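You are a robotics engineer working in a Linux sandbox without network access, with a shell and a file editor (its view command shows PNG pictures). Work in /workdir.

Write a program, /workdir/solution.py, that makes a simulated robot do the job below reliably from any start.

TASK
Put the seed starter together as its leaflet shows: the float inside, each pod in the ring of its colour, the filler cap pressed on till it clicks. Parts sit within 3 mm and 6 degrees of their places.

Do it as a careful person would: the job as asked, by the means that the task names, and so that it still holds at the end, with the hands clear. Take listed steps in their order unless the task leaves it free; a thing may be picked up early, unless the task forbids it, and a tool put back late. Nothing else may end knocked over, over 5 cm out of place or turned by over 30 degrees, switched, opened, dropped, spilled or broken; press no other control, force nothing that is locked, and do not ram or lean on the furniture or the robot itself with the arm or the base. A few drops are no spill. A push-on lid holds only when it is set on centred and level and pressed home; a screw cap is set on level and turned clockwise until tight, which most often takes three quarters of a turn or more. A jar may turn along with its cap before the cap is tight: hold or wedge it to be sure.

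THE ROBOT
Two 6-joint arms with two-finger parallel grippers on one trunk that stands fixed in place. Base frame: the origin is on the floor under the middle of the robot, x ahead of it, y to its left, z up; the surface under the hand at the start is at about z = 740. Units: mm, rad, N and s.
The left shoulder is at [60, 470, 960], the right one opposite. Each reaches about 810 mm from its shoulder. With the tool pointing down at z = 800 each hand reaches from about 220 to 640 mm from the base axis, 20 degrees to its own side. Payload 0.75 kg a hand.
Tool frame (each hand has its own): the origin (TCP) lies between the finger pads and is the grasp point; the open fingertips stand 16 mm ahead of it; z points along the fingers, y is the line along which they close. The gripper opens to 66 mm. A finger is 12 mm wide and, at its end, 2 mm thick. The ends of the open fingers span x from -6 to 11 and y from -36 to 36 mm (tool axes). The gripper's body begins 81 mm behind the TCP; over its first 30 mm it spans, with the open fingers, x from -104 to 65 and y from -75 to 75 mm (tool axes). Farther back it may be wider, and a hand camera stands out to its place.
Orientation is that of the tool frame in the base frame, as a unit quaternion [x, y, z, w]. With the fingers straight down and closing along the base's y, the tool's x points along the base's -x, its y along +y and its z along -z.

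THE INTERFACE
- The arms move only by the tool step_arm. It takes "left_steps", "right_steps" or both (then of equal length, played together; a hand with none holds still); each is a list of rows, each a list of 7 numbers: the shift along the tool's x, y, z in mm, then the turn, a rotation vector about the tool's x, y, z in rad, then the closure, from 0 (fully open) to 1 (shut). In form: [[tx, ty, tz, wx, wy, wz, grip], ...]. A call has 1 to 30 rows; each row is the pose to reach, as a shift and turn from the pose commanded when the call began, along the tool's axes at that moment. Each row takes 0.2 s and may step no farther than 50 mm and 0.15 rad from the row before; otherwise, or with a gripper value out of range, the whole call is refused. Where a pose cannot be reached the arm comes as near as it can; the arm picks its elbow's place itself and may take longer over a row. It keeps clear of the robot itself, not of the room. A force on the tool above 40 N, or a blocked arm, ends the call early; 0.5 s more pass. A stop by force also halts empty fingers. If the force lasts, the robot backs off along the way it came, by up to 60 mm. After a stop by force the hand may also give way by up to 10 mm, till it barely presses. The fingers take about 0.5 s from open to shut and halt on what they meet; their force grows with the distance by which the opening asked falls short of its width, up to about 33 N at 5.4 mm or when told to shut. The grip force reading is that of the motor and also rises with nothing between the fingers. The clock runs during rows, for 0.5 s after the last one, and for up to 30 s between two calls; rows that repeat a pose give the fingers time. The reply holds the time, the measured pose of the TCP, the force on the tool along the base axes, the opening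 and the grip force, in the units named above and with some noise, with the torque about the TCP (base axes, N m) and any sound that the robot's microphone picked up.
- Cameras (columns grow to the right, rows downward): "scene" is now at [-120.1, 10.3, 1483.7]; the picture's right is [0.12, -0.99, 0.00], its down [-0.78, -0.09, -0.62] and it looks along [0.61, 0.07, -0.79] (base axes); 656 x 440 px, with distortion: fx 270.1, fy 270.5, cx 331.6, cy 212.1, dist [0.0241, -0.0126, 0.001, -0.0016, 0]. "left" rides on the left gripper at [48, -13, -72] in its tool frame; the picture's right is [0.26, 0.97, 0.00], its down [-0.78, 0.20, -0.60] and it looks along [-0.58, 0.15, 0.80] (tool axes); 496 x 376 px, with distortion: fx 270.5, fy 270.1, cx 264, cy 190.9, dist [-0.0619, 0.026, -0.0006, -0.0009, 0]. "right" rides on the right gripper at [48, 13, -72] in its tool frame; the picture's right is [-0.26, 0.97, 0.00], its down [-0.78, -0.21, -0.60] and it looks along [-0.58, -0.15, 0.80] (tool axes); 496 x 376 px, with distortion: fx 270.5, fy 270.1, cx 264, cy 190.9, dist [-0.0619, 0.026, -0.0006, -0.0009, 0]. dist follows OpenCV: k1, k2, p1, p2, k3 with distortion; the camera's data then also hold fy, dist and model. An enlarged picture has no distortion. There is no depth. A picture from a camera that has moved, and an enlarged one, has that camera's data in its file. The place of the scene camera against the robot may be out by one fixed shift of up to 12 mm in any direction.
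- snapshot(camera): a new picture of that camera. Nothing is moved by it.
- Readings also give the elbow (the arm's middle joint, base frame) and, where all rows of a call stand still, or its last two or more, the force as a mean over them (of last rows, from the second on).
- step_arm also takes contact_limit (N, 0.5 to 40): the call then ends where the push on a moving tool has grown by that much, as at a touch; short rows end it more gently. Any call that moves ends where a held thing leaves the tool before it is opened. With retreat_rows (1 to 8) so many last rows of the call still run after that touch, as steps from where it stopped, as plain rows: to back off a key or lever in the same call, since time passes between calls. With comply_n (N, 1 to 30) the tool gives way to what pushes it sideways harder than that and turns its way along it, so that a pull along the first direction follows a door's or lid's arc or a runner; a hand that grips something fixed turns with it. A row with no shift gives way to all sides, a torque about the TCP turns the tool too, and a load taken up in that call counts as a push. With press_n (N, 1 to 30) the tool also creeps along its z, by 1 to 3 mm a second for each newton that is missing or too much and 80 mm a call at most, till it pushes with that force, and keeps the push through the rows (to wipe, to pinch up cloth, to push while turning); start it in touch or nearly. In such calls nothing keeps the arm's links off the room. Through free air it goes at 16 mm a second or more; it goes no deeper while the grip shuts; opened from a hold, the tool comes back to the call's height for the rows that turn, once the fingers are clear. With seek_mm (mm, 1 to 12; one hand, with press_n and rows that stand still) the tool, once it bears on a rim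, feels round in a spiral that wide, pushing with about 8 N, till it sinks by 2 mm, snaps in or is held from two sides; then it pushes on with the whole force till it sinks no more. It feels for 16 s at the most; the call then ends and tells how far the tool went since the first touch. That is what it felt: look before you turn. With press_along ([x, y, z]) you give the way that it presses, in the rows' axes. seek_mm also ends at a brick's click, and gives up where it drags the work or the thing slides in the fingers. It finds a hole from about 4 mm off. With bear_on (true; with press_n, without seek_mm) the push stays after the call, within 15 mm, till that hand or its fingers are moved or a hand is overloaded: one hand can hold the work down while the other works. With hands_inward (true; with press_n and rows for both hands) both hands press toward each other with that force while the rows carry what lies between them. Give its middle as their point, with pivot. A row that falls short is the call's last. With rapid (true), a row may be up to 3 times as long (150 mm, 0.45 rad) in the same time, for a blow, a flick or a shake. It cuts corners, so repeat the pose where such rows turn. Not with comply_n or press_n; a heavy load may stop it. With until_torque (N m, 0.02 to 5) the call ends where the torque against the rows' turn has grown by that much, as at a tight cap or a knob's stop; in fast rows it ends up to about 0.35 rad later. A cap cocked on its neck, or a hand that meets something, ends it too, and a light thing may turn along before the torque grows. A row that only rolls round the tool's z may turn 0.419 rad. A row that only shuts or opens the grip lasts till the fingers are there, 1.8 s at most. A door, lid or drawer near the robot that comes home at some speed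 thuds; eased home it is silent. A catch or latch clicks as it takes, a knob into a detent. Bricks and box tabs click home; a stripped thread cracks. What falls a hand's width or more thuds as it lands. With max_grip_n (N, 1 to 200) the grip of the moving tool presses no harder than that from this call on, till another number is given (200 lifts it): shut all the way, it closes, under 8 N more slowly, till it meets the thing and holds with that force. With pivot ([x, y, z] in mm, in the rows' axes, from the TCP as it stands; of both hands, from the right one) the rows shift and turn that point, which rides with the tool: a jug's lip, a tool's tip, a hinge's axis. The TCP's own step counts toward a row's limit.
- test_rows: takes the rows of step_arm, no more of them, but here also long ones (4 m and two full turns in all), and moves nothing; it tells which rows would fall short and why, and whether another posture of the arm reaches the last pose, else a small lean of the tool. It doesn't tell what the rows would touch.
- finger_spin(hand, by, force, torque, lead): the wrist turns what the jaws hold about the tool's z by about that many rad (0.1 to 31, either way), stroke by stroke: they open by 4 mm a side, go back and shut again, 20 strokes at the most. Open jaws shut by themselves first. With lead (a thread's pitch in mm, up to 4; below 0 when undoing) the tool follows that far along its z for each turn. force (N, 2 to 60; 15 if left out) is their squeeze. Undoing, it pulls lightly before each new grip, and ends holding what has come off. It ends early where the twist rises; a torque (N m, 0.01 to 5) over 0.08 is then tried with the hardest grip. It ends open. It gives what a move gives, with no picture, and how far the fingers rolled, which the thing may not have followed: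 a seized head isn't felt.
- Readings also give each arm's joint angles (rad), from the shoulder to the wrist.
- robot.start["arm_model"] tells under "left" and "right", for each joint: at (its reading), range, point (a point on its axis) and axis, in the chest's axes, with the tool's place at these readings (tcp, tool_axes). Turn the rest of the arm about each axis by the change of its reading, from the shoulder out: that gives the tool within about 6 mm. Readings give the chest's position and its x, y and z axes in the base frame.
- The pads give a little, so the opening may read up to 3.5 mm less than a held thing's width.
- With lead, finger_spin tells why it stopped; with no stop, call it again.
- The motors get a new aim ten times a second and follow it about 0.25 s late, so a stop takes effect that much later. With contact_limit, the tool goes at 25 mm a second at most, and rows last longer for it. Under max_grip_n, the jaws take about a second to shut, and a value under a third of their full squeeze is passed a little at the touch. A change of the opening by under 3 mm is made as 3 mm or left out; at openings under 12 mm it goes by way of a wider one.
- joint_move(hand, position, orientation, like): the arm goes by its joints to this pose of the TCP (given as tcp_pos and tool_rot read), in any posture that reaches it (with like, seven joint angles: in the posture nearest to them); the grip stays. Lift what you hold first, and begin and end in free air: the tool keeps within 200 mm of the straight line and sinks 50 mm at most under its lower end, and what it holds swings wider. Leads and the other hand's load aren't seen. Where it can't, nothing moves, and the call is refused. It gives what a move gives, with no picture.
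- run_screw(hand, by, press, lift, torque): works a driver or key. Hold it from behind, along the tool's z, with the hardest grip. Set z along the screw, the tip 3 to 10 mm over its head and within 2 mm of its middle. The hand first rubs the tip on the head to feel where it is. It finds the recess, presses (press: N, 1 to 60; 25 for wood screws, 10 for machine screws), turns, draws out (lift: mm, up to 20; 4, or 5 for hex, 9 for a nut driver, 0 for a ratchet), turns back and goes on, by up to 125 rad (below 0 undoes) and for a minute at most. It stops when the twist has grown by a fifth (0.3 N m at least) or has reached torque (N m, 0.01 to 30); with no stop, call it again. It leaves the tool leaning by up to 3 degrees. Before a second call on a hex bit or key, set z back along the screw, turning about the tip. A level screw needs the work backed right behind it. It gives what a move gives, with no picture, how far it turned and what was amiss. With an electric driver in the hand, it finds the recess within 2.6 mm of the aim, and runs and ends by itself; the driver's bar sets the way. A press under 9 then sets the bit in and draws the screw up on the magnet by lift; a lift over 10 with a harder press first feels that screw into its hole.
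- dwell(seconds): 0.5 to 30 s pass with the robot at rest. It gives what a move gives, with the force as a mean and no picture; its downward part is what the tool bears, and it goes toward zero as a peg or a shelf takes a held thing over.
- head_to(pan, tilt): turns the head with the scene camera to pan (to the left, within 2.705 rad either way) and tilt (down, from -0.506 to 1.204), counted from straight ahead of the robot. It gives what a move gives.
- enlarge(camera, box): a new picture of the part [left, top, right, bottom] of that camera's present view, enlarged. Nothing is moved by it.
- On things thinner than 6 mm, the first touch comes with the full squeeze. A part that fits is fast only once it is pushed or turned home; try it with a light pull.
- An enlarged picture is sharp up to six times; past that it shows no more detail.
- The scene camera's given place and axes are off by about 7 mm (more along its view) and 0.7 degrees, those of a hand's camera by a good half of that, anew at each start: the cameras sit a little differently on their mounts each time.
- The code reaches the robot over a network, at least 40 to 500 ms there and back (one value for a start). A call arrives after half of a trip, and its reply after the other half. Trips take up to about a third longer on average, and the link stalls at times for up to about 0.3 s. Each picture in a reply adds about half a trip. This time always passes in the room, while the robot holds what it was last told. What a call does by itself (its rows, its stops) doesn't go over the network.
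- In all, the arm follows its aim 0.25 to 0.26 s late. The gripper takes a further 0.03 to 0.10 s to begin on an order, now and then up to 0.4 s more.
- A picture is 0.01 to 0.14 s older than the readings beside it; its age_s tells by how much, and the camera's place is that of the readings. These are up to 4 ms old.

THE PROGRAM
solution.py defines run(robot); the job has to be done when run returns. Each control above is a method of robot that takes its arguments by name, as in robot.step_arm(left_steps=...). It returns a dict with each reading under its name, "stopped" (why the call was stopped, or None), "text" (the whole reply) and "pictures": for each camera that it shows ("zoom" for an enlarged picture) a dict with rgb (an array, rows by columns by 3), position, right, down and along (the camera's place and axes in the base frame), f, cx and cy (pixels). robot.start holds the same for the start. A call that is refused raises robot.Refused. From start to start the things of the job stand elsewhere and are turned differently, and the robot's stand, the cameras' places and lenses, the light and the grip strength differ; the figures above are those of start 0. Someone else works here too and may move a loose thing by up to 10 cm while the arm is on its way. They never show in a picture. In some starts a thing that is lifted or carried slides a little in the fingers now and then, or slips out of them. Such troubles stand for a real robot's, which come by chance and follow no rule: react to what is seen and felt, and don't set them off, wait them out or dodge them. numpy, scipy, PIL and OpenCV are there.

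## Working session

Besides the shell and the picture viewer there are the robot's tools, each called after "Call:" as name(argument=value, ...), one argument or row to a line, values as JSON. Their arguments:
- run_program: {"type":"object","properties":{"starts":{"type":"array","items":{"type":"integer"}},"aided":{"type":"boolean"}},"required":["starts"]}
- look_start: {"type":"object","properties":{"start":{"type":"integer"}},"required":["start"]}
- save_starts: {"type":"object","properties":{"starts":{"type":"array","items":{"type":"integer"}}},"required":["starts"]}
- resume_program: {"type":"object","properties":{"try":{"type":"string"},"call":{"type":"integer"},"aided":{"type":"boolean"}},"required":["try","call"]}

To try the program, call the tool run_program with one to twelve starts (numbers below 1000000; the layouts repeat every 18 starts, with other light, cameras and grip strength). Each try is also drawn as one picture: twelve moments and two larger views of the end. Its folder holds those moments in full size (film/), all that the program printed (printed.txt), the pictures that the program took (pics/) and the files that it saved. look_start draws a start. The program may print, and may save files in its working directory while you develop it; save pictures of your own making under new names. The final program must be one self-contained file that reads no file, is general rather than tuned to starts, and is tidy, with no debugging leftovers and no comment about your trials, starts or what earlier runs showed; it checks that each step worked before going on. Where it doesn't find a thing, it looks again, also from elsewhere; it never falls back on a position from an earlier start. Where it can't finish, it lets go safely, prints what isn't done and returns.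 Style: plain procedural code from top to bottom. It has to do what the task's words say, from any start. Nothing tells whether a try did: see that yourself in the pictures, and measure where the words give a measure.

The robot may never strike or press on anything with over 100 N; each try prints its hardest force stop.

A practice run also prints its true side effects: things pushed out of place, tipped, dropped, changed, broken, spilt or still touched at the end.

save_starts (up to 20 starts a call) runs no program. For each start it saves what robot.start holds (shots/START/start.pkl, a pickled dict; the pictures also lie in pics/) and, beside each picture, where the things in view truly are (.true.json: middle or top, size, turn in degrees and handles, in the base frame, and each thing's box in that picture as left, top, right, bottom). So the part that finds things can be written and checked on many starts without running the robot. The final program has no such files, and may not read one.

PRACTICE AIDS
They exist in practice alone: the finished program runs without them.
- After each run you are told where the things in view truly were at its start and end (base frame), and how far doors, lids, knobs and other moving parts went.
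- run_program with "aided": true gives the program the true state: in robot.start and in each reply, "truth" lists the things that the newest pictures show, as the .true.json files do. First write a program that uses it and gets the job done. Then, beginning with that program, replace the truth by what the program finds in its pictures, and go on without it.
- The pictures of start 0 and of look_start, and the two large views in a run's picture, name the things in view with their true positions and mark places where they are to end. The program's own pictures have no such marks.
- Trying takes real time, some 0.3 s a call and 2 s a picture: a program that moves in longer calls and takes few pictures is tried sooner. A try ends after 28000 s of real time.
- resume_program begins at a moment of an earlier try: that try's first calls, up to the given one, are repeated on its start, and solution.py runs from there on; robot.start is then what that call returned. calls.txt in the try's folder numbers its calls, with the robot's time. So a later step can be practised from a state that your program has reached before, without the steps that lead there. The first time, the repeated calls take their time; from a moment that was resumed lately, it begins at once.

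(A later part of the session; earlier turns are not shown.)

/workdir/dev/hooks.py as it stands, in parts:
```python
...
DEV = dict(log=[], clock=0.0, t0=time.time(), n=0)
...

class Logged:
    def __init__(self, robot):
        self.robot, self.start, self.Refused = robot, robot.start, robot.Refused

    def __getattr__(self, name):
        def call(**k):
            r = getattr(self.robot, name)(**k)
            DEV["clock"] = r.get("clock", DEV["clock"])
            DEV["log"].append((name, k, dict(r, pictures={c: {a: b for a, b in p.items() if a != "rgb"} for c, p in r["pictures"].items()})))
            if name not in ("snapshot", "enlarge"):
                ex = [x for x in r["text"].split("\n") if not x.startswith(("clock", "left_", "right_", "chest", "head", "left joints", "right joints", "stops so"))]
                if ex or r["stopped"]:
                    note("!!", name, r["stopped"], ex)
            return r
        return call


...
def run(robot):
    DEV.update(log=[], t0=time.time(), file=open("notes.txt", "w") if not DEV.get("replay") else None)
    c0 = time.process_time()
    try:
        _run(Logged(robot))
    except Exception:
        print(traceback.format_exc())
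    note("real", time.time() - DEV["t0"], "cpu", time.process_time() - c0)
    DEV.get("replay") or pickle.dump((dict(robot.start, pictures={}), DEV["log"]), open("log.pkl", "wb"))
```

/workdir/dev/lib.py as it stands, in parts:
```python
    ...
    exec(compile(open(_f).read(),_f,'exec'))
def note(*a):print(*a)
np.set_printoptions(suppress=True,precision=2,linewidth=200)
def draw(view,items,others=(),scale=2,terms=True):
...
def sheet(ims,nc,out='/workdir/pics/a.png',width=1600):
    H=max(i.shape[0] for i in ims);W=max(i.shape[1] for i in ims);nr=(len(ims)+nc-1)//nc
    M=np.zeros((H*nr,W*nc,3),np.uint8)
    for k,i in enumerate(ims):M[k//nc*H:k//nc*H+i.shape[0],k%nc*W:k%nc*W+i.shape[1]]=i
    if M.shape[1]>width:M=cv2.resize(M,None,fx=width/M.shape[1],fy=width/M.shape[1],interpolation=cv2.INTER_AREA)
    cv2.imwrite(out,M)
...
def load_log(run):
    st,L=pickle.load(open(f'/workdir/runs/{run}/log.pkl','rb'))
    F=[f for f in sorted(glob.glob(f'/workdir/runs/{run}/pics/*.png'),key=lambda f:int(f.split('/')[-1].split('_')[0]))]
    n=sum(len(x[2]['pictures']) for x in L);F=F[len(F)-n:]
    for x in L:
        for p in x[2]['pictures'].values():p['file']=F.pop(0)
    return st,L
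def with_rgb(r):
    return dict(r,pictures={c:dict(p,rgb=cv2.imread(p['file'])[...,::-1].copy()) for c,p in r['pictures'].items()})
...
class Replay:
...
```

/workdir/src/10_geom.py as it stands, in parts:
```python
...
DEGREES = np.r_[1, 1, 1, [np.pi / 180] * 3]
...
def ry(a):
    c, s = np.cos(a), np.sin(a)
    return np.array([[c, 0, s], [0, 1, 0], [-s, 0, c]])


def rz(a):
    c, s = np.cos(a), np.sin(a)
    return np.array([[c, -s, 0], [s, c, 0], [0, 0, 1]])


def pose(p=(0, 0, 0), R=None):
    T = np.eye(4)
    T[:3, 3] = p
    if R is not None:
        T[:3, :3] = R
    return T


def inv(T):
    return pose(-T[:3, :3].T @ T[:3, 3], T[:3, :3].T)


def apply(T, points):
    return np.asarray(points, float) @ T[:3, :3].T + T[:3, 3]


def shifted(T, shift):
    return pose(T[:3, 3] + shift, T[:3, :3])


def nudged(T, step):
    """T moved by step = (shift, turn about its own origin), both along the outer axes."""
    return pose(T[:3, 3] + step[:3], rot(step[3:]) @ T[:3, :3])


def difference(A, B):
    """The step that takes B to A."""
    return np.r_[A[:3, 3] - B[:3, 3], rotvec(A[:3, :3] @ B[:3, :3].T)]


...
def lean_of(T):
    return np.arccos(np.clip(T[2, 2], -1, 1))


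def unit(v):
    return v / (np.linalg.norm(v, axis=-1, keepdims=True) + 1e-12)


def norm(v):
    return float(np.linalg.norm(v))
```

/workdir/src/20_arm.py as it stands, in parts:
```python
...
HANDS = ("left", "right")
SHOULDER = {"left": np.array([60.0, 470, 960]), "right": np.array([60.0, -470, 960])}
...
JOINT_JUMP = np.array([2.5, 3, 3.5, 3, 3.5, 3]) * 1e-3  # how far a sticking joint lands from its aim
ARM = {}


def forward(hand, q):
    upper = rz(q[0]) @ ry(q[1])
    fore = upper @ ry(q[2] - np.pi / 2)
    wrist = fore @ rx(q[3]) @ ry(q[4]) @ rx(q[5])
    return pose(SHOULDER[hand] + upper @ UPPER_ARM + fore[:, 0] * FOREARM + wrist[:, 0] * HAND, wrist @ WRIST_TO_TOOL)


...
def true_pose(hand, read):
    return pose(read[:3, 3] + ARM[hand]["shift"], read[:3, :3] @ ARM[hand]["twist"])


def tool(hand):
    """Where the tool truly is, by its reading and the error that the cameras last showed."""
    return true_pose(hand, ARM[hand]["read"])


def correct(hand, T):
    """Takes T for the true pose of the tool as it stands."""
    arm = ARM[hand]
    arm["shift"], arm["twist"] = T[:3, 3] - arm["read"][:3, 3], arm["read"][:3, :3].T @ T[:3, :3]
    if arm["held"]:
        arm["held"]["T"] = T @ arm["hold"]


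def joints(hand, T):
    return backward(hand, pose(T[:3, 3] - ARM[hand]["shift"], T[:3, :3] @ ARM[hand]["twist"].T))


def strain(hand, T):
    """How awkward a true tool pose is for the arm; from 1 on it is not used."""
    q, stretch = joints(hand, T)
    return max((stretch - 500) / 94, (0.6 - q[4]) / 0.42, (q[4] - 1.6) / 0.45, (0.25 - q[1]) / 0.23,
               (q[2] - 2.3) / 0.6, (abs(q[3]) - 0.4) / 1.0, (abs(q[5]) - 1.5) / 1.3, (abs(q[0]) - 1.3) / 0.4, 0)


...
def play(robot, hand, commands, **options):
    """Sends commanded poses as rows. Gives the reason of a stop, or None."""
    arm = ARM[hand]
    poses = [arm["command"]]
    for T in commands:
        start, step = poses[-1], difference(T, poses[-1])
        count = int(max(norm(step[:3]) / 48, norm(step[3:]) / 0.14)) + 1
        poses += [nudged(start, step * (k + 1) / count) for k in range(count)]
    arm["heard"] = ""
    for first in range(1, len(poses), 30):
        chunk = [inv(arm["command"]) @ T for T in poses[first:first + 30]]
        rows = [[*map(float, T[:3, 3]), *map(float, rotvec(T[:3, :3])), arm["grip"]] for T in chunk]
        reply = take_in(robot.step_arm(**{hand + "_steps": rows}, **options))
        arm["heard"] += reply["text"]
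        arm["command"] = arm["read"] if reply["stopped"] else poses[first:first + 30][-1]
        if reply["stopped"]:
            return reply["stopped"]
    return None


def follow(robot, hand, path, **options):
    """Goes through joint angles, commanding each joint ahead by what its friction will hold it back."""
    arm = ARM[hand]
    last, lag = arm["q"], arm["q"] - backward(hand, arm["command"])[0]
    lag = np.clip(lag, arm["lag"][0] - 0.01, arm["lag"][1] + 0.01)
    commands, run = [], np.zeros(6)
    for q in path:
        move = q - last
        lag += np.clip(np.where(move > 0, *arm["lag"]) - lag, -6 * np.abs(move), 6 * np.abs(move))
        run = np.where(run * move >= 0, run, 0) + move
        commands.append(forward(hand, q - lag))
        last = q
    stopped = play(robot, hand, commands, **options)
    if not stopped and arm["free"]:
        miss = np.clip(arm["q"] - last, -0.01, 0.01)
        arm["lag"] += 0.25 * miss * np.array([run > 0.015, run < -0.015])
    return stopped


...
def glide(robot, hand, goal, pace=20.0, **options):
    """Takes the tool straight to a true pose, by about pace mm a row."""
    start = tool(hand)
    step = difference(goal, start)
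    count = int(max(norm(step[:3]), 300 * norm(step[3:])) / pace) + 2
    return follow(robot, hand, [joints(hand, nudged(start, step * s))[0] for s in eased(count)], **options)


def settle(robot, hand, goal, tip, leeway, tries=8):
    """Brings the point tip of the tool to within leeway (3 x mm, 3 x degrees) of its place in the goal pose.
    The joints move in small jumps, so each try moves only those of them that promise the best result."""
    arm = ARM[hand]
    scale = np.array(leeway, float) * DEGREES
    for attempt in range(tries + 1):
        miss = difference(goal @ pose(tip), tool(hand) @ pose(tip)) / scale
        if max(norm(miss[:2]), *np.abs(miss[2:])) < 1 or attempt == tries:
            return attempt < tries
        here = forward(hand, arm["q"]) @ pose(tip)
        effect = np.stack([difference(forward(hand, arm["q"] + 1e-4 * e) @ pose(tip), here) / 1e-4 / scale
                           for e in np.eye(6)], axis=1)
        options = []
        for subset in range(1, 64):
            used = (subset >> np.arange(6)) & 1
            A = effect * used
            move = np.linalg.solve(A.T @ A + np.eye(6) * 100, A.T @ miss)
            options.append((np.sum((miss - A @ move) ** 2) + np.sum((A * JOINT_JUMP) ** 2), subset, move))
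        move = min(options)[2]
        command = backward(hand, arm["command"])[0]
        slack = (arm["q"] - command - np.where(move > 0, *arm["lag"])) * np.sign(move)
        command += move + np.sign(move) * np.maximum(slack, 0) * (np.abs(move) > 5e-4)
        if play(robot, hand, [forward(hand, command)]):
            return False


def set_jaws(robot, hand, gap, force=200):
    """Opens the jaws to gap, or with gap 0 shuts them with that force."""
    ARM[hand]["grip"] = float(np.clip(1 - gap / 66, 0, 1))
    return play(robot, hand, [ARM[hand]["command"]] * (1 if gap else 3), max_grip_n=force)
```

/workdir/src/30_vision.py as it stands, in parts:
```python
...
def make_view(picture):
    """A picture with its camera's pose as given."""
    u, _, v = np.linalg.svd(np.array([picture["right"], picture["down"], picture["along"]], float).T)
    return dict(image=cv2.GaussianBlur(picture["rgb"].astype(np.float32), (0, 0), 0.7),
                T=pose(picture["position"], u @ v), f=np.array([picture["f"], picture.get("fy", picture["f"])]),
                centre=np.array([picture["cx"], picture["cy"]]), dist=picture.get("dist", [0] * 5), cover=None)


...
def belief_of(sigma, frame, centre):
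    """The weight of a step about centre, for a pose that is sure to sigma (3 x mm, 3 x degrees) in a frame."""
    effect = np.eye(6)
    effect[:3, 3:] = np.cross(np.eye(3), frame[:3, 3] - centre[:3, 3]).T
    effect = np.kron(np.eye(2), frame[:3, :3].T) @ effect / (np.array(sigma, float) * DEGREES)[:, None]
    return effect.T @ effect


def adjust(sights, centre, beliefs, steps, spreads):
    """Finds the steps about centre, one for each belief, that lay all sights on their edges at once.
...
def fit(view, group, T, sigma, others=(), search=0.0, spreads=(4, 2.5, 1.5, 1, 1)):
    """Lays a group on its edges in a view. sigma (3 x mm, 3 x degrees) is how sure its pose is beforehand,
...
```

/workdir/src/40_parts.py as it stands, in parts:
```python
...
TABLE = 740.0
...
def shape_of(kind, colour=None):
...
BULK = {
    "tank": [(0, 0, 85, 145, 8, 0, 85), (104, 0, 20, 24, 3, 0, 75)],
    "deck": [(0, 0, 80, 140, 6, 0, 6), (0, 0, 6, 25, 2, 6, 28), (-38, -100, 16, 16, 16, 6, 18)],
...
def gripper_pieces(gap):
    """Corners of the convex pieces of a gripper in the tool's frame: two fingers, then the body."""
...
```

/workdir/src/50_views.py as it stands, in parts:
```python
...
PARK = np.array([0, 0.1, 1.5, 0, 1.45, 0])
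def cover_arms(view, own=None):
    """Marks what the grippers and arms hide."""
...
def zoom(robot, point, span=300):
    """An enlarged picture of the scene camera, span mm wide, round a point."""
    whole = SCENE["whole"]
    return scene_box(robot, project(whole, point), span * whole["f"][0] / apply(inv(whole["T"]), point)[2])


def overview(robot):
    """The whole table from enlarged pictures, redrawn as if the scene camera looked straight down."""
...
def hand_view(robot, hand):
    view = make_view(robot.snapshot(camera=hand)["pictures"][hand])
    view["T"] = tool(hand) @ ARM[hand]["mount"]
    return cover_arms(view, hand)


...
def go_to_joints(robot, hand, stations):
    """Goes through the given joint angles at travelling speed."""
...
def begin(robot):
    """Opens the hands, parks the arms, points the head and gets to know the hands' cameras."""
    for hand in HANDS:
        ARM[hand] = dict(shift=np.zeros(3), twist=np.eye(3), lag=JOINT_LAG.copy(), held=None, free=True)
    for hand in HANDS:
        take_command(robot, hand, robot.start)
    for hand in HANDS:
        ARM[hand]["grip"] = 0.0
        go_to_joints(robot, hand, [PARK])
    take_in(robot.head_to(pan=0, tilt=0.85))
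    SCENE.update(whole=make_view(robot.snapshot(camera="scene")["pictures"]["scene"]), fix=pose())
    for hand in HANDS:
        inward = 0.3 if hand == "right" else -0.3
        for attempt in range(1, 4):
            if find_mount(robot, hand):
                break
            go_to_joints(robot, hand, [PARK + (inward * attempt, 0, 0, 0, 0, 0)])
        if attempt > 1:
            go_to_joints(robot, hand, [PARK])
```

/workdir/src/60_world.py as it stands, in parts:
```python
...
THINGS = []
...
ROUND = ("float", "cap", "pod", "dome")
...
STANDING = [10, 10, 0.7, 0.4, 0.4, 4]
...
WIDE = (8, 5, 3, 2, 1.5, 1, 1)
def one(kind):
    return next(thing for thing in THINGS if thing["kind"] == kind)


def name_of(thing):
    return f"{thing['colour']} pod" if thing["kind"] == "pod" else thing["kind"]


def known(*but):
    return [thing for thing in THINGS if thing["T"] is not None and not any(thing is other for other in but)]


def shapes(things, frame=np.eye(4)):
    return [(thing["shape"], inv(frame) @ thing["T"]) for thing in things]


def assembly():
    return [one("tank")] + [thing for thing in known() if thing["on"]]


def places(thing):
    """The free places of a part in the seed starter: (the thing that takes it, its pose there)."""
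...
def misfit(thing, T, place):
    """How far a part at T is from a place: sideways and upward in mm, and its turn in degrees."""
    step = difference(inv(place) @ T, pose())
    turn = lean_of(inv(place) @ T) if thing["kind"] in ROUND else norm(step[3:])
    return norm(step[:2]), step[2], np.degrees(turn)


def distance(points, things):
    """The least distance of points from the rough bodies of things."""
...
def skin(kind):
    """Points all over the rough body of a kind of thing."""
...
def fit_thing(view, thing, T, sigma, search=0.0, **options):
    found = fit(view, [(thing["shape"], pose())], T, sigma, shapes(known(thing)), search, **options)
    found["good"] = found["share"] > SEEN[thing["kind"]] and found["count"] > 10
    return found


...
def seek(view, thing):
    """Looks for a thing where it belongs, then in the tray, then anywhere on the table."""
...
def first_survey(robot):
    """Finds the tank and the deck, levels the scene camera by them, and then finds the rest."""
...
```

```bash
cd /workdir; python3 - <<'E'
s=open('src/20_arm.py').read()
s=s.replace('''ARM = {}
''','''ARM = {}


class Setback(Exception):
    """A step did not go as planned."""
''')
s=s.replace('''    """Sends commanded poses as rows. Gives the reason of a stop, or None."""''','''    """Sends commanded poses as rows. Gives the reason of a stop that the options allow for, or None."""''')
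s=s.replace('''        if reply["stopped"]:
            return reply["stopped"]
''','''        if reply["stopped"] and not options:
            raise Setback(f"the {hand} arm was stopped: {reply['stopped']}")
        if reply["stopped"]:
            return reply["stopped"]
''')
s=s.replace('''if not stopped and arm["free"]:''','''if not options:''')
s=s.replace('''        if play(robot, hand, [forward(hand, command)]):
            return False
''','''        play(robot, hand, [forward(hand, command)])
''')
s=s.replace('''        if max(norm(miss[:2]), *np.abs(miss[2:])) < 1 or attempt == tries:
''','''        note("  settle", miss * scale / DEGREES)  #D
        if max(norm(miss[:2]), *np.abs(miss[2:])) < 1 or attempt == tries:
''')
open('src/20_arm.py','w').write(s)
s=open('src/50_views.py').read()
s=s.replace(", held=None, free=True)",", held=None)")
open('src/50_views.py','w').write(s)
s=open('src/60_world.py').read()
s+='''

def move_along(things, motion):
    for thing in things:
        thing["T"] = motion @ thing["T"]


def refit_assembly(view, search):
    """Finds the tank, with what is in it, near its last place."""
    parts, T = assembly(), one("tank")["T"]
    found = fit(view, shapes(parts, T), T, STANDING, shapes(known(*parts)), search, WIDE)
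    note("assembly", difference(found["T"], T) / DEGREES, found["share"], found["count"])  #D
    if found["share"] > 0.5 and found["count"] > 40:
        move_along(parts, found["T"] @ inv(T))
    return found["share"] > 0.5 and found["count"] > 40


def survey(robot):
    """Checks that everything is where it was, and looks for what is not."""
    view = overview(robot)
    tank = one("tank")
    if not refit_assembly(view, 15):
        parts, before = assembly()[1:], tank["T"]
        if seek(view, tank):
            move_along(parts, tank["T"] @ inv(before))
    for thing in known(*assembly()):
        found = fit_thing(view, thing, thing["T"], [2, 2, 0.5, 0.5, 0.5, 1])
        if found["good"]:
            thing["T"] = found["T"]
        elif found["visible"] > 14:
            note("lost", name_of(thing), found["share"])  #D
            thing["T"] = None
    for thing in THINGS:
        if thing["T"] is None:
            seek(view, thing)
'''
open('src/60_world.py','w').write(s)
E
cat > src/70_moves.py <<'E'


# ---------------------------------------------------------------- moving clear of things

PINCH = np.array([3.5, 0, 12])  # where the fingertips meet a thing, in the tool's frame


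def hand_points(gap):
    """Points all over a gripper, in the tool's frame."""
    along = np.linspace(0, 1, 7)[:, None, None, None]
    points = np.vstack([(piece + along * (piece[:, None] - piece)).reshape(-1, 3) for piece in gripper_pieces(gap)])
    cells = np.round(points / np.where(points[:, 2:] > -40, 4, 12))
    return points[np.unique(np.c_[cells, points[:, 2] > -40], axis=0, return_index=True)[1]]


def clearance(points, T, things):
    """How far points that ride with the tool at T stay from the things, the table and the robot's own plate."""
    points = apply(T, points)
    near = [thing for thing in things if norm(thing["T"][:2, 3] - T[:2, 3]) < (260 if thing["kind"] in ROUND else 400)]
    return min(distance(points, near), points[:, 2].min() - TABLE,
               np.maximum(points[:, 0] - 175, points[:, 2] - 836).min())


def raised(hand, T, height):
    """The pose lifted to a height, and drawn in toward the shoulder as far as the arm's reach needs."""
    T = shifted(T, (0, 0, max(height - T[2, 3], 0)))
    inward = unit((SHOULDER[hand] - T[:3, 3]) * (1, 1, 0))
    return min((shifted(T, inward * way) for way in range(0, 240, 15)), key=lambda P: max(strain(hand, P), 0.98))


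def travel(robot, hand, goal):
    """Takes the tool to a true pose, by the lowest way that keeps it and its load clear."""
    arm, start = ARM[hand], tool(hand)
    points, things = hand_points(arm["gap"]), known(arm["held"])
    if arm["held"]:
        points = np.vstack([points, apply(arm["hold"], skin(arm["held"]["kind"]))])
    ends = [(T[:3, 3], clearance(points, T, things)) for T in (start, goal)]
    routes = []
    for height in np.arange(min(start[2, 3], goal[2, 3]), 1160, 30):
        stations = [joints(hand, T)[0] for T in (start, raised(hand, start, height), raised(hand, goal, height), goal)]
        spare = 0
        for a, b in zip(stations, stations[1:]):
            for q in np.linspace(a, b, int(np.abs(b - a).max() / 0.04) + 2)[1:]:
                T = true_pose(hand, forward(hand, q))
                need = min(25, *[room - 2 + 0.3 * norm(T[:3, 3] - end) for end, room in ends])
                spare = min(spare, clearance(points, T, things) - need)
        routes.append((spare, stations[1:]))
        if spare == 0:
            break
    spare, stations = max(routes, key=lambda route: route[0])
    note("travel", hand, goal[:3, 3], "height", height, "spare", spare, [round(room) for _, room in ends])  #D
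    go_to_joints(robot, hand, stations)


def park(robot, hand):
    if np.abs(ARM[hand]["q"] - PARK).max() > 0.08:
        travel(robot, hand, true_pose(hand, forward(hand, PARK)))


# ---------------------------------------------------------------- looking from the hand


def locate(robot, hand):
    """Takes a picture with the hand's camera, and corrects the tool's pose by the known things in it."""
    view, held, T = hand_view(robot, hand), ARM[hand]["held"], tool(hand)
    centre = pose(apply(T, (0, 0, 60)))
    group, others = shapes(known(held), centre), shapes([held] if held else [])
    results = []
    for search, roll in ((0, 0), (18, 0), (18, 4), (18, -4)):
        guess = nudged(centre, np.r_[0, 0, 0, T[:3, 2] * np.radians(roll)])
        results.append(fit(view, group, guess, [6, 6, 6, 2, 2, 2], others, search, (10, 7, 5, 3, 2, 2)))
        if results[-1]["share"] > 0.7:
            break
    best = max(results, key=lambda found: found["share"])
    note("locate", len(results), difference(centre, best["T"]) / DEGREES, best["share"], best["count"])  #D
    if best["share"] > 0.45 and best["count"] > 25:
        correct(hand, centre @ inv(best["T"]) @ T)
        view["T"] = tool(hand) @ ARM[hand]["mount"]
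    return view


def motions(steps, centre):
    return [nudged(centre, step) @ inv(centre) for step in steps]


def look_at(robot, hand, thing):
    """Finds a standing thing and the tool against each other."""
    view = locate(robot, hand)
    parts = assembly() if thing["kind"] == "tank" else [thing]
    centre, rest = thing["T"], known(*parts)
    found = fit(view, shapes(parts, centre), centre, [8, 8, 1, 1, 1, 3], shapes(rest), 12, WIDE)
    sights = [(view, shapes(parts, centre), shapes(rest), (-1, 1)), (view, shapes(rest, centre), shapes(parts), (-1, 0))]
    beliefs = [belief_of([2, 2, 2, 1, 1, 1], tool(hand), centre), belief_of([8, 8, 1, 1, 1, 3], centre, centre)]
    steps, _, scores = adjust(sights, centre, beliefs, [np.zeros(6), difference(found["T"], centre)], (2.5, 2, 1.5, 1.5))
    note("look_at", name_of(thing), *(steps / DEGREES), [(round(s["share"], 2), s["count"]) for s in scores])  #D
    keep_picture(view, hand)  #D
    if scores[0]["share"] < 0.45:
        raise Setback(f"the {name_of(thing)} is not where it was")
    tool_motion, motion = motions(steps, centre)
    correct(hand, tool_motion @ tool(hand))
    move_along(parts, motion)
    keep_picture(view, hand)  #D


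def observe(robot, hand):
    """Finds the held thing, the tool and the seed starter against each other, from the hand and from the head."""
    arm = ARM[hand]
    thing, parts = arm["held"], assembly()
    scene = zoom(robot, (thing["T"][:3, 3] + one("tank")["T"][:3, 3] + (0, 0, 110)) / 2, 420)
    if not refit_assembly(scene, 10):
        raise Setback("the tank is not where it was")
    own = locate(robot, hand)
    centre = thing["T"]
    grip = tool(hand) @ pose(PINCH)
    beliefs = [belief_of([3, 3, 3, 1.2, 1.2, 1.2], grip, centre), belief_of([3, 1, 3, 2, 5, 2], grip, centre),
               belief_of([2, 2, 0.5, 0.3, 0.3, 1], one("tank")["T"], centre)]
    held, fixed = shapes([thing], centre), shapes(parts, centre)
    sights = [(own, held, shapes(known(thing)), (0, 1, 0)), (scene, held, shapes(known(thing)), (1, 1, 0)),
              (own, fixed, shapes(known(*parts)), (-1, 0, 1)), (scene, fixed, shapes(known(*parts)), (0, 0, 1))]
    steps, sure, scores = adjust(sights, centre, beliefs, np.zeros((3, 6)), WIDE)
    tool_motion, slide, motion = motions(steps, centre)
    arm["hold"] = inv(tool(hand)) @ slide @ centre
    correct(hand, tool_motion @ tool(hand))
    move_along(parts, motion)
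    between = np.kron([1, 1, -1], np.eye(6))  #D
    note("observe", *(steps / DEGREES), [(round(s["share"], 2), s["count"]) for s in scores], "sd", np.sqrt(np.diag(between @ np.linalg.inv(sure) @ between.T)) / DEGREES)  #D
    keep_picture(own, hand), keep_picture(scene)  #D
    if max(score["share"] for score in scores[:2]) < 0.4:
        raise Setback(f"the {name_of(thing)} is not seen in the hand")
E
cat > src/80_job.py <<'E'


# ---------------------------------------------------------------- taking a part

# Where the fingers take a part, how wide it is there, from which sides and how far leaning (degrees), how hard (N),
# how far they open, and how far the part goes into its seat.
ANY_SIDE = range(-180, 180, 10)
GRASPS = {
    "tank": dict(point=(-83, 0, 72), width=4, sides=(-90, 90), leans=(0, 35), force=200, open=34, depth=0),
    "float": dict(point=(0, 0, 82), width=12, sides=ANY_SIDE, leans=(0, 30), force=200, open=34, depth=20),
    "deck": dict(point=(0, 0, 17), width=12, sides=(-90, 90), leans=(0, 25), force=200, open=34, depth=29),
    "cap": dict(point=(0, 0, 9), width=41, sides=ANY_SIDE, leans=(0, 15), force=200, open=58, depth=12),
    "pod": dict(point=(0, 0, 54.5), width=44, sides=ANY_SIDE, leans=(0, 40), force=14, open=58, depth=46),
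    "dome": dict(point=(0, 0, 11), width=43, sides=ANY_SIDE, leans=(0, 30), force=9, open=57, depth=18),
    "post": dict(point=(0, 0, 145), width=22, sides=(0,), leans=(20, 35), force=200, open=44, depth=70),
    "lamp": dict(point=(36, 0, 11), width=28, sides=(0,), leans=(0, 30), force=200, open=48, depth=24),
}
BACK = 60  # how far behind a grasp the tool stops to look


def grasp_of(kind, side, lean):
    """The tool's pose in a part's frame."""
    R = rz(np.radians(side)) @ ry(-np.radians(lean)) @ np.diag([-1, 1, -1])
    return pose(GRASPS[kind]["point"], R) @ pose(-PINCH)


def merit(hand, T, lift, points, things):
    """How good a tool pose is to come to, to leave and to lift from; below 0 it will not do."""
    effort = max(strain(hand, P) for P in (T, T @ pose((0, 0, -BACK)), shifted(T, (0, 0, lift))))
    if effort >= 1:
        return -effort
    room = min(clearance(points, shifted(T @ pose((0, 0, -back)), (0, 0, 6)), things) for back in (0, 25))
    return min(room - 2, 8) * (1 - 0.7 * effort ** 2) if room > 2 else room - 3


def plan(thing, place, base=None):
    """The best way to take a thing to a place: (merit, hand, tool's pose on the thing, the place as it is turned)."""
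    kind, way = thing["kind"], GRASPS[thing["kind"]]
    points, options = hand_points(way["open"]), []
    lift = 35 if kind != "tank" else 0
    for hand in HANDS:
        for lean in range(way["leans"][0], way["leans"][1] + 1, 5):
            grasps = [grasp_of(kind, side, lean) for side in way["sides"]]
            taking = np.array([merit(hand, thing["T"] @ grasp, lift, points, known(thing)) for grasp in grasps])
            if taking.max() < 0:
                continue
            leaving = np.array([merit(hand, place @ grasp, way["depth"] + 25, points, known(thing))
                                for grasp in grasps])
            a, b = (taking.argmax(), leaving.argmax()) if kind in ROUND else [np.minimum(taking, leaving).argmax()] * 2
            value = min(taking[a], leaving[b])
            options.append((value + 0.1 * (taking[a] + leaving[b]) * (value > 0) - lean * value / 150, hand, grasps[a],
                            place @ grasps[b] @ inv(grasps[a])))
    return max(options, key=lambda option: option[0], default=(-np.inf, None, None, None))


def still_holds(hand):
    arm = ARM[hand]
    return arm["gap"] > arm["width"] - max(4.5, 0.2 * arm["width"]) and arm["gap"] > 0.7


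def take(robot, hand, thing, grasp):
    """Goes to a thing, looks at it from near by, and shuts the fingers on it."""
    arm, way = ARM[hand], GRASPS[thing["kind"]]
    arm["grip"] = 1 - way["open"] / 66
    travel(robot, hand, thing["T"] @ grasp @ pose((0, 0, -BACK)))
    look_at(robot, hand, thing)
    glide(robot, hand, thing["T"] @ grasp @ pose((0, 0, -25)))
    look_at(robot, hand, thing)
    settle(robot, hand, thing["T"] @ grasp @ pose((0, 0, -25)), PINCH, [2.5, 2.5, 5, 2, 2, 2], 3)
    glide(robot, hand, thing["T"] @ grasp, 10)
    look_at(robot, hand, thing)
    settle(robot, hand, thing["T"] @ grasp, PINCH, [1.5, 1.5, 1.3, 1.5, 1.5, 1.5], 5)
    set_jaws(robot, hand, 0, way["force"])
    arm["width"] = way["width"]
    note("shut", name_of(thing), arm["gap"], DEV["log"][-1][2][hand + "_gripper_force"])  #D
    if not still_holds(hand) or arm["gap"] > way["width"] + 4:
        raise Setback(f"the fingers missed the {name_of(thing)}")
    hold = inv(tool(hand)) @ thing["T"]
    arm.update(held=thing, hold=shifted(hold, (0, -apply(hold, way["point"])[1], 0)))


def lift(robot, hand, height):
    """Lifts the held thing straight up, and checks that it came along."""
    glide(robot, hand, shifted(tool(hand), (0, 0, height)), 12)
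    if not still_holds(hand):
        raise Setback(f"the {name_of(ARM[hand]['held'])} slipped out of the fingers")


def release(robot, hand):
    """Opens the fingers and draws the hand back."""
    arm = ARM[hand]
    set_jaws(robot, hand, min(arm["gap"] + 16, 66))
    arm["held"] = None
    glide(robot, hand, tool(hand) @ pose((0, 0, -BACK)), 15)


# ---------------------------------------------------------------- setting a part in its place


def height_over(thing, place):
    return apply(inv(place), thing["T"][:3, 3])[2]


def aim(hand, place, height):
    """The tool's pose that holds its part at a height over a place."""
    return place @ pose((0, 0, height)) @ inv(ARM[hand]["hold"])


def line_up(robot, hand, base, spot, height, leeway, tip):
    """Brings the held part to a height over its place, till the cameras show it within leeway."""
    arm = ARM[hand]
    for attempt in range(4):
        goal, point = aim(hand, base["T"] @ spot, height), apply(arm["hold"], tip)
        if norm(difference(goal, tool(hand)) / DEGREES) > 5:
            glide(robot, hand, goal, 10)
        settle(robot, hand, goal, point, leeway)
        observe(robot, hand)
        miss = difference(aim(hand, base["T"] @ spot, height) @ pose(point), tool(hand) @ pose(point)) / DEGREES
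        note("lined", miss)  #D
        if max(norm(miss[:2]) / leeway[0], *np.abs(miss[2:] / leeway[2:])) < 1.3:
            return


# For each part: the heights over its seat at which it is lined up, how finely, the point that leads, and how far
# below the seat the hand aims.
SEATS = {
    "float": dict(stops=[26], leeway=[0.8, 0.8, 2.5, 1.2, 1.2, 9], tip=(0, 0, 0), push=1),
    "deck": dict(stops=[36, 15], leeway=[0.7, 0.7, 2, 0.7, 0.7, 0.3], tip=(0, 0, 0), push=2),
    "cap": dict(stops=[16], leeway=[0.7, 0.7, 2, 1, 1, 9], tip=(0, 0, 0), push=2),
    "pod": dict(stops=[54], leeway=[1.5, 1.5, 3, 2, 2, 9], tip=(0, 0, 20), push=1),
    "dome": dict(stops=[22], leeway=[0.9, 0.9, 2, 1.5, 1.5, 9], tip=(0, 0, 0), push=1),
    "post": dict(stops=[75], leeway=[0.5, 0.5, 2, 0.8, 0.8, 1], tip=(0, 0, 0), push=3),
    "lamp": dict(stops=[29], leeway=[0.6, 0.6, 2, 0.8, 0.8, 0.8], tip=(104, 0, 0), push=3),
}


def put_in(robot, hand, base, spot):
    arm = ARM[hand]
    thing = arm["held"]
    seat = SEATS[thing["kind"]]
    travel(robot, hand, aim(hand, base["T"] @ spot, seat["stops"][0] + 22))
    observe(robot, hand)
    for height in seat["stops"]:
        line_up(robot, hand, base, spot, height, np.array(seat["leeway"]), seat["tip"])
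    stopped = glide(robot, hand, aim(hand, base["T"] @ spot, -seat["push"]), 6, contact_limit=15)
    note("down", stopped, misfit(thing, thing["T"], base["T"] @ spot), arm["force"])  #D
    observe(robot, hand)
    note("seen", misfit(thing, thing["T"], base["T"] @ spot))  #D
    release(robot, hand)
    look_at(robot, hand, thing)
    note("left", difference(inv(base["T"] @ spot) @ thing["T"], pose()) / DEGREES)  #D
    thing["on"] = base


def set_down(robot, hand, place):
    """Stands the held thing on the table."""
    travel(robot, hand, aim(hand, place, 30))
    locate(robot, hand)
    glide(robot, hand, aim(hand, place, 6), 10)
    settle(robot, hand, aim(hand, place, 6), PINCH, [3, 3, 2, 2, 2, 9], 3)
    glide(robot, hand, aim(hand, place, -1), 5, contact_limit=12)
    release(robot, hand)


def set_aside(robot, thing, keep_out):
    """Stands a thing on a free spot of the table, off the given points."""
    body = skin(thing["kind"])
    spots = [pose((x, y, TABLE), thing["T"][:3, :3]) for x in range(280, 580, 20) for y in range(-480, 500, 20)]
    spots.sort(key=lambda T: norm(T[:3, 3] - thing["T"][:3, 3]))
    for spot in spots:
        if distance(keep_out, [dict(thing, T=spot)]) > 45 and distance(apply(spot, body), known(thing)) > 28:
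            value, hand, grasp, place = plan(thing, spot)
            if value > 0:
                take(robot, hand, thing, grasp)
                lift(robot, hand, 30)
                return set_down(robot, hand, place)
    raise Setback(f"there is no room to set the {name_of(thing)} aside")


WORKPLACE = pose((310, 18, TABLE))  # where both arms reach all of the tank


def draw_tank_near(robot):
    """Slides the tank to the workplace, or first takes a part out of its way."""
    tank = one("tank")
    step = difference(WORKPLACE, tank["T"])
    swept = np.vstack([apply(nudged(tank["T"], step * s), skin("tank")) for s in np.linspace(0, 1, 12)])
    for thing in known(*assembly()):
        if thing["kind"] in ROUND and distance(swept, [thing]) < 14:
            return set_aside(robot, thing, swept)
    value, hand, grasp, _ = plan(tank, WORKPLACE)
    note("plan tank", value, hand)  #D
    take(robot, hand, tank, grasp)
    glide(robot, hand, shifted(aim(hand, WORKPLACE, 0), (0, 0, 1)), 12)
    release(robot, hand)


def fit_next(robot, kind):
    """Takes a part of a kind and sets it in its place. The far places come first, as the hand leans over the rest."""
    options = [(thing, base, place) for thing in known() if thing["kind"] == kind and not thing["on"]
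               for base, place in places(thing)]
    options.sort(key=lambda option: norm(option[0]["T"][:2, 3] - SHOULDER["right"][:2]) / 10
                 - norm(option[2][:2, 3] - SHOULDER["right"][:2]))
    for thing, base, place in options:
        value, hand, grasp, place = plan(thing, place)
        note("plan", name_of(thing), thing["T"][:3, 3], value, hand, grasp is not None and np.degrees(np.pi - lean_of(grasp)))  #D
        if value > 0:
            spot = inv(base["T"]) @ place
            take(robot, hand, thing, grasp)
            lift(robot, hand, 35)
            return put_in(robot, hand, base, spot)
    raise Setback(f"no {kind} can be taken to its place")


ORDER = ("float", "deck", "cap", "pod", "dome", "post", "lamp")


def run(robot):
    begin(robot)
    first_survey(robot)
    for attempt in range(40):
        missing = [kind for kind in ORDER if any(thing["kind"] == kind and not thing["on"] for thing in THINGS)]
        if not missing or missing[0] == DEV.get("until"):
            break
        note("=====", missing[0])  #D
        if norm(one("tank")["T"][:2, 3] - WORKPLACE[:2, 3]) > 30:
            draw_tank_near(robot)
        else:
            fit_next(robot, missing[0])
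        for hand in HANDS:
            park(robot, hand)
        survey(robot)
E
python3 - <<'E'
s=open('/workdir/dev/hooks.py').read()
s=s.replace('''class Logged:''','''def keep_picture(view, hand=None):
    """Remembers the state beside a picture, so that it can be drawn afterwards."""
    call = max(k for k, (n, a, r) in enumerate(DEV["log"]) if a.get("camera") == (hand or "scene"))
    DEV["views"][call] = dict(T=tool(hand) @ ARM[hand]["mount"] if hand else view["T"], hand=hand,
                              things=[(t["kind"], t["colour"], t["T"].copy()) for t in known()],
                              arm={h: dict(ARM[h], held=bool(ARM[h]["held"])) for h in HANDS})


class Logged:''')
s=s.replace('DEV.update(log=[], t0','DEV.update(log=[], views={}, t0')
s=s.replace('''open("log.pkl", "wb"))''','''open("log.pkl", "wb"))
    DEV.get("replay") or pickle.dump(DEV["views"], open("views.pkl", "wb"))''')
open('/workdir/dev/hooks.py','w').write(s)
s=open('/workdir/dev/lib.py').read()
s=s.replace("def note(*a):print(*a)","def note(*a):print(*[round(x,2) if isinstance(x,float) else x for x in a])\ndef keep_picture(*a):pass\nDEV={}")
s+='''
def kept(run,call):
    """The view of a call, with the state that the program had then."""
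    st,L=load_log(run);V=pickle.load(open(f'/workdir/runs/{run}/views.pkl','rb'))
    v=make_view(list(with_rgb(L[call][2])['pictures'].values())[0])
    if call not in V:return v,[]
    k=V[call];v['T']=k['T'];ARM.update(k['arm']);cover_arms(v,k['hand'])
    return v,[(shape_of(a,b),T) for a,b,T in k['things']]
'''
open('/workdir/dev/lib.py','w').write(s)
E
cat > dev/show.py <<'E'
# show.py run call [call...]  (call = one less than the number in the notes)
exec(open('/workdir/dev/lib.py').read())
run=sys.argv[1];ims=[];raw='raw' in sys.argv
for c in [a for a in sys.argv[2:] if a!='raw']:
    v,items=kept(run,int(c));im=draw(v,[] if raw else items,scale=2)
    im=cv2.resize(im,(800,int(800*im.shape[0]/im.shape[1])),interpolation=cv2.INTER_AREA)
    cv2.putText(im,c,(5,25),0,0.8,(0,255,255),2);ims.append(im)
sheet(ims,2 if len(ims)<5 else 3,width=1800)
E
cat > /tmp/p.py <<'E'
exec(open('/workdir/dev/lib.py').read())
import time
note0=note
for run in sys.argv[1:]:
    note=lambda *a:None
    r=Replay(run);print('==',run)
    begin(r)
    v=overview(r)
    overview0=overview;overview=lambda r:v;zoom0=zoom;zoom=lambda *a:v
    v=first_survey(r);overview=overview0
    t=time.time()
    val,hand,g,pl=plan(one('tank'),WORKPLACE);print('tank',round(val,1),hand,round(180-np.degrees(lean_of(g))))
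    one('tank')['T']=WORKPLACE
    for d in known():
        if d['kind']=='dome' and d['T'][1,3]>-160:d['T']=pose((270,-280,740))
    for kind in ['float','deck','cap']+['pod']*6+['dome']*6+['post','lamp']:
        options = [(thing, base, place) for thing in known() if thing["kind"] == kind and not thing["on"] for base, place in places(thing)]
        options.sort(key=lambda option: norm(option[0]["T"][:2, 3] - SHOULDER["right"][:2]) / 10- norm(option[2][:2, 3] - SHOULDER["right"][:2]))
        for k,(thing, base, place) in enumerate(options):
            val,hand,g,pl=plan(thing,place)
            if val>0:break
        if val<0:print(kind,'FAIL',val,end='; ')
        else:print(f"{kind}{k or ''} {val:.1f} {hand[0]} {180-np.degrees(lean_of(g)):.0f}",end='; ')
        thing['T']=place;thing['on']=base
    print(time.time()-t)
E
python3 /tmp/p.py 008_start0 009_start8 009_start1 009_start3 009_start11 009_start14
```

```text
== 008_start0
tank 8.7 left 15
float FAIL -0.8273641087409092; deck 5.9 l 0; cap 4.8 r 0; pod 0.9 r 30; pod 1.2 r 20; pod 1.3 r 25; pod 1.2 r 20; pod 0.7 r 30; pod 1.0 r 20; dome 4.0 r 30; dome 6.4 r 25; dome 7.1 r 20; dome 8.1 r 15; dome 8.5 r 10; dome 9.0 r 10; post 4.4 r 35; lamp 6.8 l 20; 9.213444471359253
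== 009_start8
tank 7.7 left 25
float FAIL -0.8273641087409092; deck 5.9 l 0; cap 4.9 r 0; pod 1.0 r 25; pod 1.3 r 20; pod 1.3 r 25; pod 1.5 r 15; pod 1.1 r 20; pod 0.3 r 30; dome 4.0 r 30; dome 5.7 r 25; dome 7.1 r 20; dome 8.1 r 15; dome 8.5 r 10; dome 9.3 r 5; post 4.4 r 35; lamp 6.4 l 25; 9.731705904006958
== 009_start1
tank 7.5 left 25
float FAIL -0.8273641087409092; deck 5.9 l 0; cap 4.7 r 0; pod 1.0 r 25; pod 1.3 r 20; pod 1.3 r 20; pod 1.5 r 15; pod 1.1 r 20; pod 1.3 r 15; dome 4.0 r 30; dome 6.0 r 25; dome 7.1 r 20; dome 8.1 r 15; dome 8.5 r 10; dome 9.3 r 5; post 4.4 r 35; lamp 6.9 l 20; 9.67841124534607
== 009_start3
tank 7.2 left 25
float FAIL -0.8273641087409092; deck 5.9 l 0; cap 4.9 r 0; pod 0.9 r 30; pod 1.2 r 20; pod 1.2 r 25; pod 0.9 r 25; pod 0.6 r 30; pod 0.2 r 25; dome 4.0 r 30; dome 6.4 r 25; dome 7.1 r 20; dome 8.1 r 15; dome 8.5 r 10; dome 9.3 r 5; post 4.4 r 35; lamp 5.4 l 30; 8.706903457641602
== 009_start11
tank 7.7 left 25
float FAIL -0.8273641087409092; deck 5.9 l 0; cap 4.9 r 0; pod 1.0 r 25; pod 1.3 r 20; pod 1.3 r 25; pod 1.5 r 15; pod 1.2 r 20; pod 0.6 r 25; dome 5.1 r 30; dome 6.4 r 25; dome 7.1 r 20; dome 8.1 r 15; dome 8.5 r 10; dome 8.9 r 10; post 4.4 r 35; lamp 6.9 l 20; 10.128142595291138
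== 009_start14
tank 6.7 left 25
float FAIL -0.8273641087409092; deck 5.9 l 0; cap 4.9 r 0; pod 0.8 r 30; pod 1.2 r 20; pod 1.2 r 25; pod 0.9 r 25; pod 0.6 r 30; pod 0.3 r 30; dome 4.0 r 30; dome 5.7 r 25; dome 7.1 r 20; dome 8.1 r 15; dome 8.5 r 10; dome 9.1 r 5; post 4.4 r 35; lamp 6.8 l 20; 8.989495277404785
```

```bash
cd /workdir; python3 - <<'E'
s=open('src/40_parts.py').read()
s=s.replace('''"tank": [(0, 0, 85, 145, 8, 0, 85), (104, 0, 20, 24, 3, 0, 75)],''','''"tank": [(0, 0, 85, 145, 8, 0, 24), (104, 0, 20, 24, 3, 0, 75), *[(x, 0, 3, 145, 0, 24, 85) for x in (-82, 82)],
             *[(0, y, 85, 3, 0, 24, 85) for y in (-142, 142)]],''')
open('src/40_parts.py','w').write(s)
s=open('src/80_job.py').read()
s=s.replace("clearance(points, shifted(T @ pose((0, 0, -back)), (0, 0, 6)), things)","clearance(points, T @ pose((0, 0, -back)), things)")
s=s.replace('''    points, options = hand_points(way["open"]), []
''','''    points, options = np.minimum(hand_points(way["open"]), (999, 999, 7)), []  # the very tips may go near the ground
''')
open('src/80_job.py','w').write(s)
E
python3 /tmp/p.py 008_start0 009_start3; echo 'DEV["until"]="cap"' > /tmp/until.py
cat > dev/build.sh <<'E'
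#!/bin/bash
# build.sh [python line]  -> development build ; build.sh final -> clean build
cd /workdir
if [ "$1" = final ]; then cat src/*.py | grep -v '#D$' > solution.py; else (cat src/*.py dev/hooks.py; echo "$1") > solution.py; fi
python3 -m py_compile solution.py && rm -rf __pycache__
E
dev/build.sh 'DEV["until"]="cap"'
```

```text
== 008_start0
tank 8.7 left 15
float 9.6 r 0; deck 9.0 l 10; cap 8.8 r 0; pod 4.4 r 30; pod 5.0 r 30; pod 7.3 r 25; pod 5.9 r 30; pod 5.3 r 35; pod 1.9 r 20; dome 4.6 r 30; dome 6.6 r 30; dome 7.7 r 25; dome 8.4 r 20; dome 8.6 r 15; dome 9.0 r 10; post 4.4 r 35; lamp 7.3 l 25; 9.998242616653442
== 009_start3
tank 7.2 left 25
float 9.6 r 0; deck 9.0 l 10; cap 9.6 r 0; pod 4.4 r 30; pod 5.0 r 30; pod 7.2 r 25; pod 5.3 r 35; pod 4.5 r 35; pod 1.9 r 35; dome 4.6 r 30; dome 6.5 r 30; dome 7.6 r 25; dome 8.4 r 20; dome 8.6 r 15; dome 9.3 r 5; post 4.4 r 35; lamp 6.8 l 30; 9.346163272857666
```

Call:
run_program(
  starts=[2],
)

```text
start 2: the program ran to its end; ended at 26 s after 23 calls; force stops 0; side effects: none; picture: runs/010_start2/film.png
truly, at the start (base frame, mm): seed starter tank middle [531.0, 20.0, 782.0], turned -94.0 degrees; level float middle [459.0, -356.0, 790.0], turned -73.0 degrees; grow deck middle [467.0, 386.0, 754.0], turned -88.0 degrees; red seed pod middle [676.0, -254.0, 785.0], turned -90.0 degrees; pod dome middle [440.0, -172.0, 755.0], turned -81.0 degrees; blue seed pod middle [608.0, -321.0, 785.0], turned -90.0 degrees; pod dome middle [349.0, -248.0, 755.0], turned -82.0 degrees; yellow seed pod middle [677.0, -186.0, 785.0], turned -90.0 degrees; pod dome middle [360.0, -343.0, 755.0], turned -69.0 degrees; yellow seed pod middle [608.0, -253.0, 785.0], turned -90.0 degrees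; pod dome middle [511.0, -199.0, 755.0], turned -84.0 degrees; red seed pod middle [609.0, -185.0, 785.0], turned -90.0 degrees; pod dome middle [468.0, -265.0, 755.0], turned -75.0 degrees; blue seed pod middle [676.0, -322.0, 785.0], turned -90.0 degrees; pod dome middle [535.0, -351.0, 755.0], turned -118.0 degrees; lamp post middle [661.0, -385.0, 847.0], turned -90.0 degrees
truly, at the end (base frame, mm): seed starter tank middle [531.0, 20.0, 782.0], turned -94.0 degrees; level float middle [459.0, -356.0, 790.0], turned -73.0 degrees; grow deck middle [467.0, 386.0, 754.0], turned -88.0 degrees; red seed pod middle [676.0, -254.0, 785.0], turned -90.0 degrees; pod dome middle [440.0, -172.0, 755.0], turned -81.0 degrees; blue seed pod middle [608.0, -321.0, 785.0], turned -90.0 degrees; pod dome middle [349.0, -248.0, 755.0], turned -82.0 degrees; yellow seed pod middle [677.0, -186.0, 785.0], turned -90.0 degrees; pod dome middle [360.0, -343.0, 755.0], turned -69.0 degrees; yellow seed pod middle [608.0, -253.0, 785.0], turned -90.0 degrees; pod dome middle [511.0, -199.0, 755.0], turned -84.0 degrees; red seed pod middle [609.0, -185.0, 785.0], turned -90.0 degrees; pod dome middle [468.0, -265.0, 755.0], turned -75.0 degrees; blue seed pod middle [676.0, -322.0, 785.0], turned -90.0 degrees; pod dome middle [535.0, -351.0, 755.0], turned -118.0 degrees; lamp post middle [661.0, -385.0, 847.0], turned -90.0 degrees
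Traceback (most recent call last):
  File "solution.py", line 1475, in run
    _run(Logged(robot))
    ~~~~^^^^^^^^^^^^^^^
  File "solution.py", line 1425, in run
    draw_tank_near(robot)
    ~~~~~~~~~~~~~~^^^^^^^
  File "solution.py", line 1391, in draw_tank_near
    take(robot, hand, tank, grasp)
    ~~~~^^^^^^^^^^^^^^^^^^^^^^^^^^
  File "solution.py", line 1266, in take
    look_at(robot, hand, thing)
    ~~~~~~~^^^^^^^^^^^^^^^^^^^^
  File "solution.py", line 1167, in look_at
    raise Setback(f"the {name_of(thing)} is not where it was")
<run_path>.Setback: the tank is not where it was
```

```bash
cd /workdir; grep -v "found" runs/010_start2/notes.txt | cut -c1-220; python3 dev/show.py 010_start2 22
```

```text
[7 10s] mount left 0.92473704 0.746444 [-3.24 -1.44 -2.25  0.27 -0.25  0.4 ]
[8 10s] mount right 0.86219746 0.71997243 [-0.88  6.49 -7.85  0.03  0.02  1.44]
[10 12s] mount right 0.88833874 0.71402407 [-3.72  3.29  0.29 -0.4  -0.05 -0.01]
[19 14s] level [ 0.    0.   14.78 -0.4   0.02  0.  ]
[19 14s] rings ['red', 'blue', 'yellow', 'yellow', 'red', 'blue']
[19 14s] ===== float
[19 14s] plan tank 8.05 left
[19 14s] travel left [432.59  55.41 880.75] height 880.75 spare 0 [260, 46]
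[21 24s] locate 1 [-1.24  0.7   0.32 -0.4  -3.07 -1.88] 0.7394027 368
[21 24s] look_at tank [ 2.83 -1.08  0.2  -0.01 -0.64 -0.36] [ 2.86 -1.96  0.09  0.27 -0.52  0.16] [(np.float32(0.56), 218), (np.float32(0.77), 88)]
[23 26s] locate 4 [ 0.84  0.16 -0.77 -0.57  0.3  -0.22] 0.6375027 290
[23 26s] look_at tank [ 1.55 -0.47 -1.74 -0.38 -0.67 -0.1 ] [ -4.12 -23.31   1.12  -3.02   1.7   -0.66] [(np.float32(0.34), 123), (np.float32(0.79), 65)]
[23 26s] real 26.24 cpu 7.54
```

```bash
cd /workdir; python3 dev/show.py 010_start2 20 22
```

```text
(no output)
```

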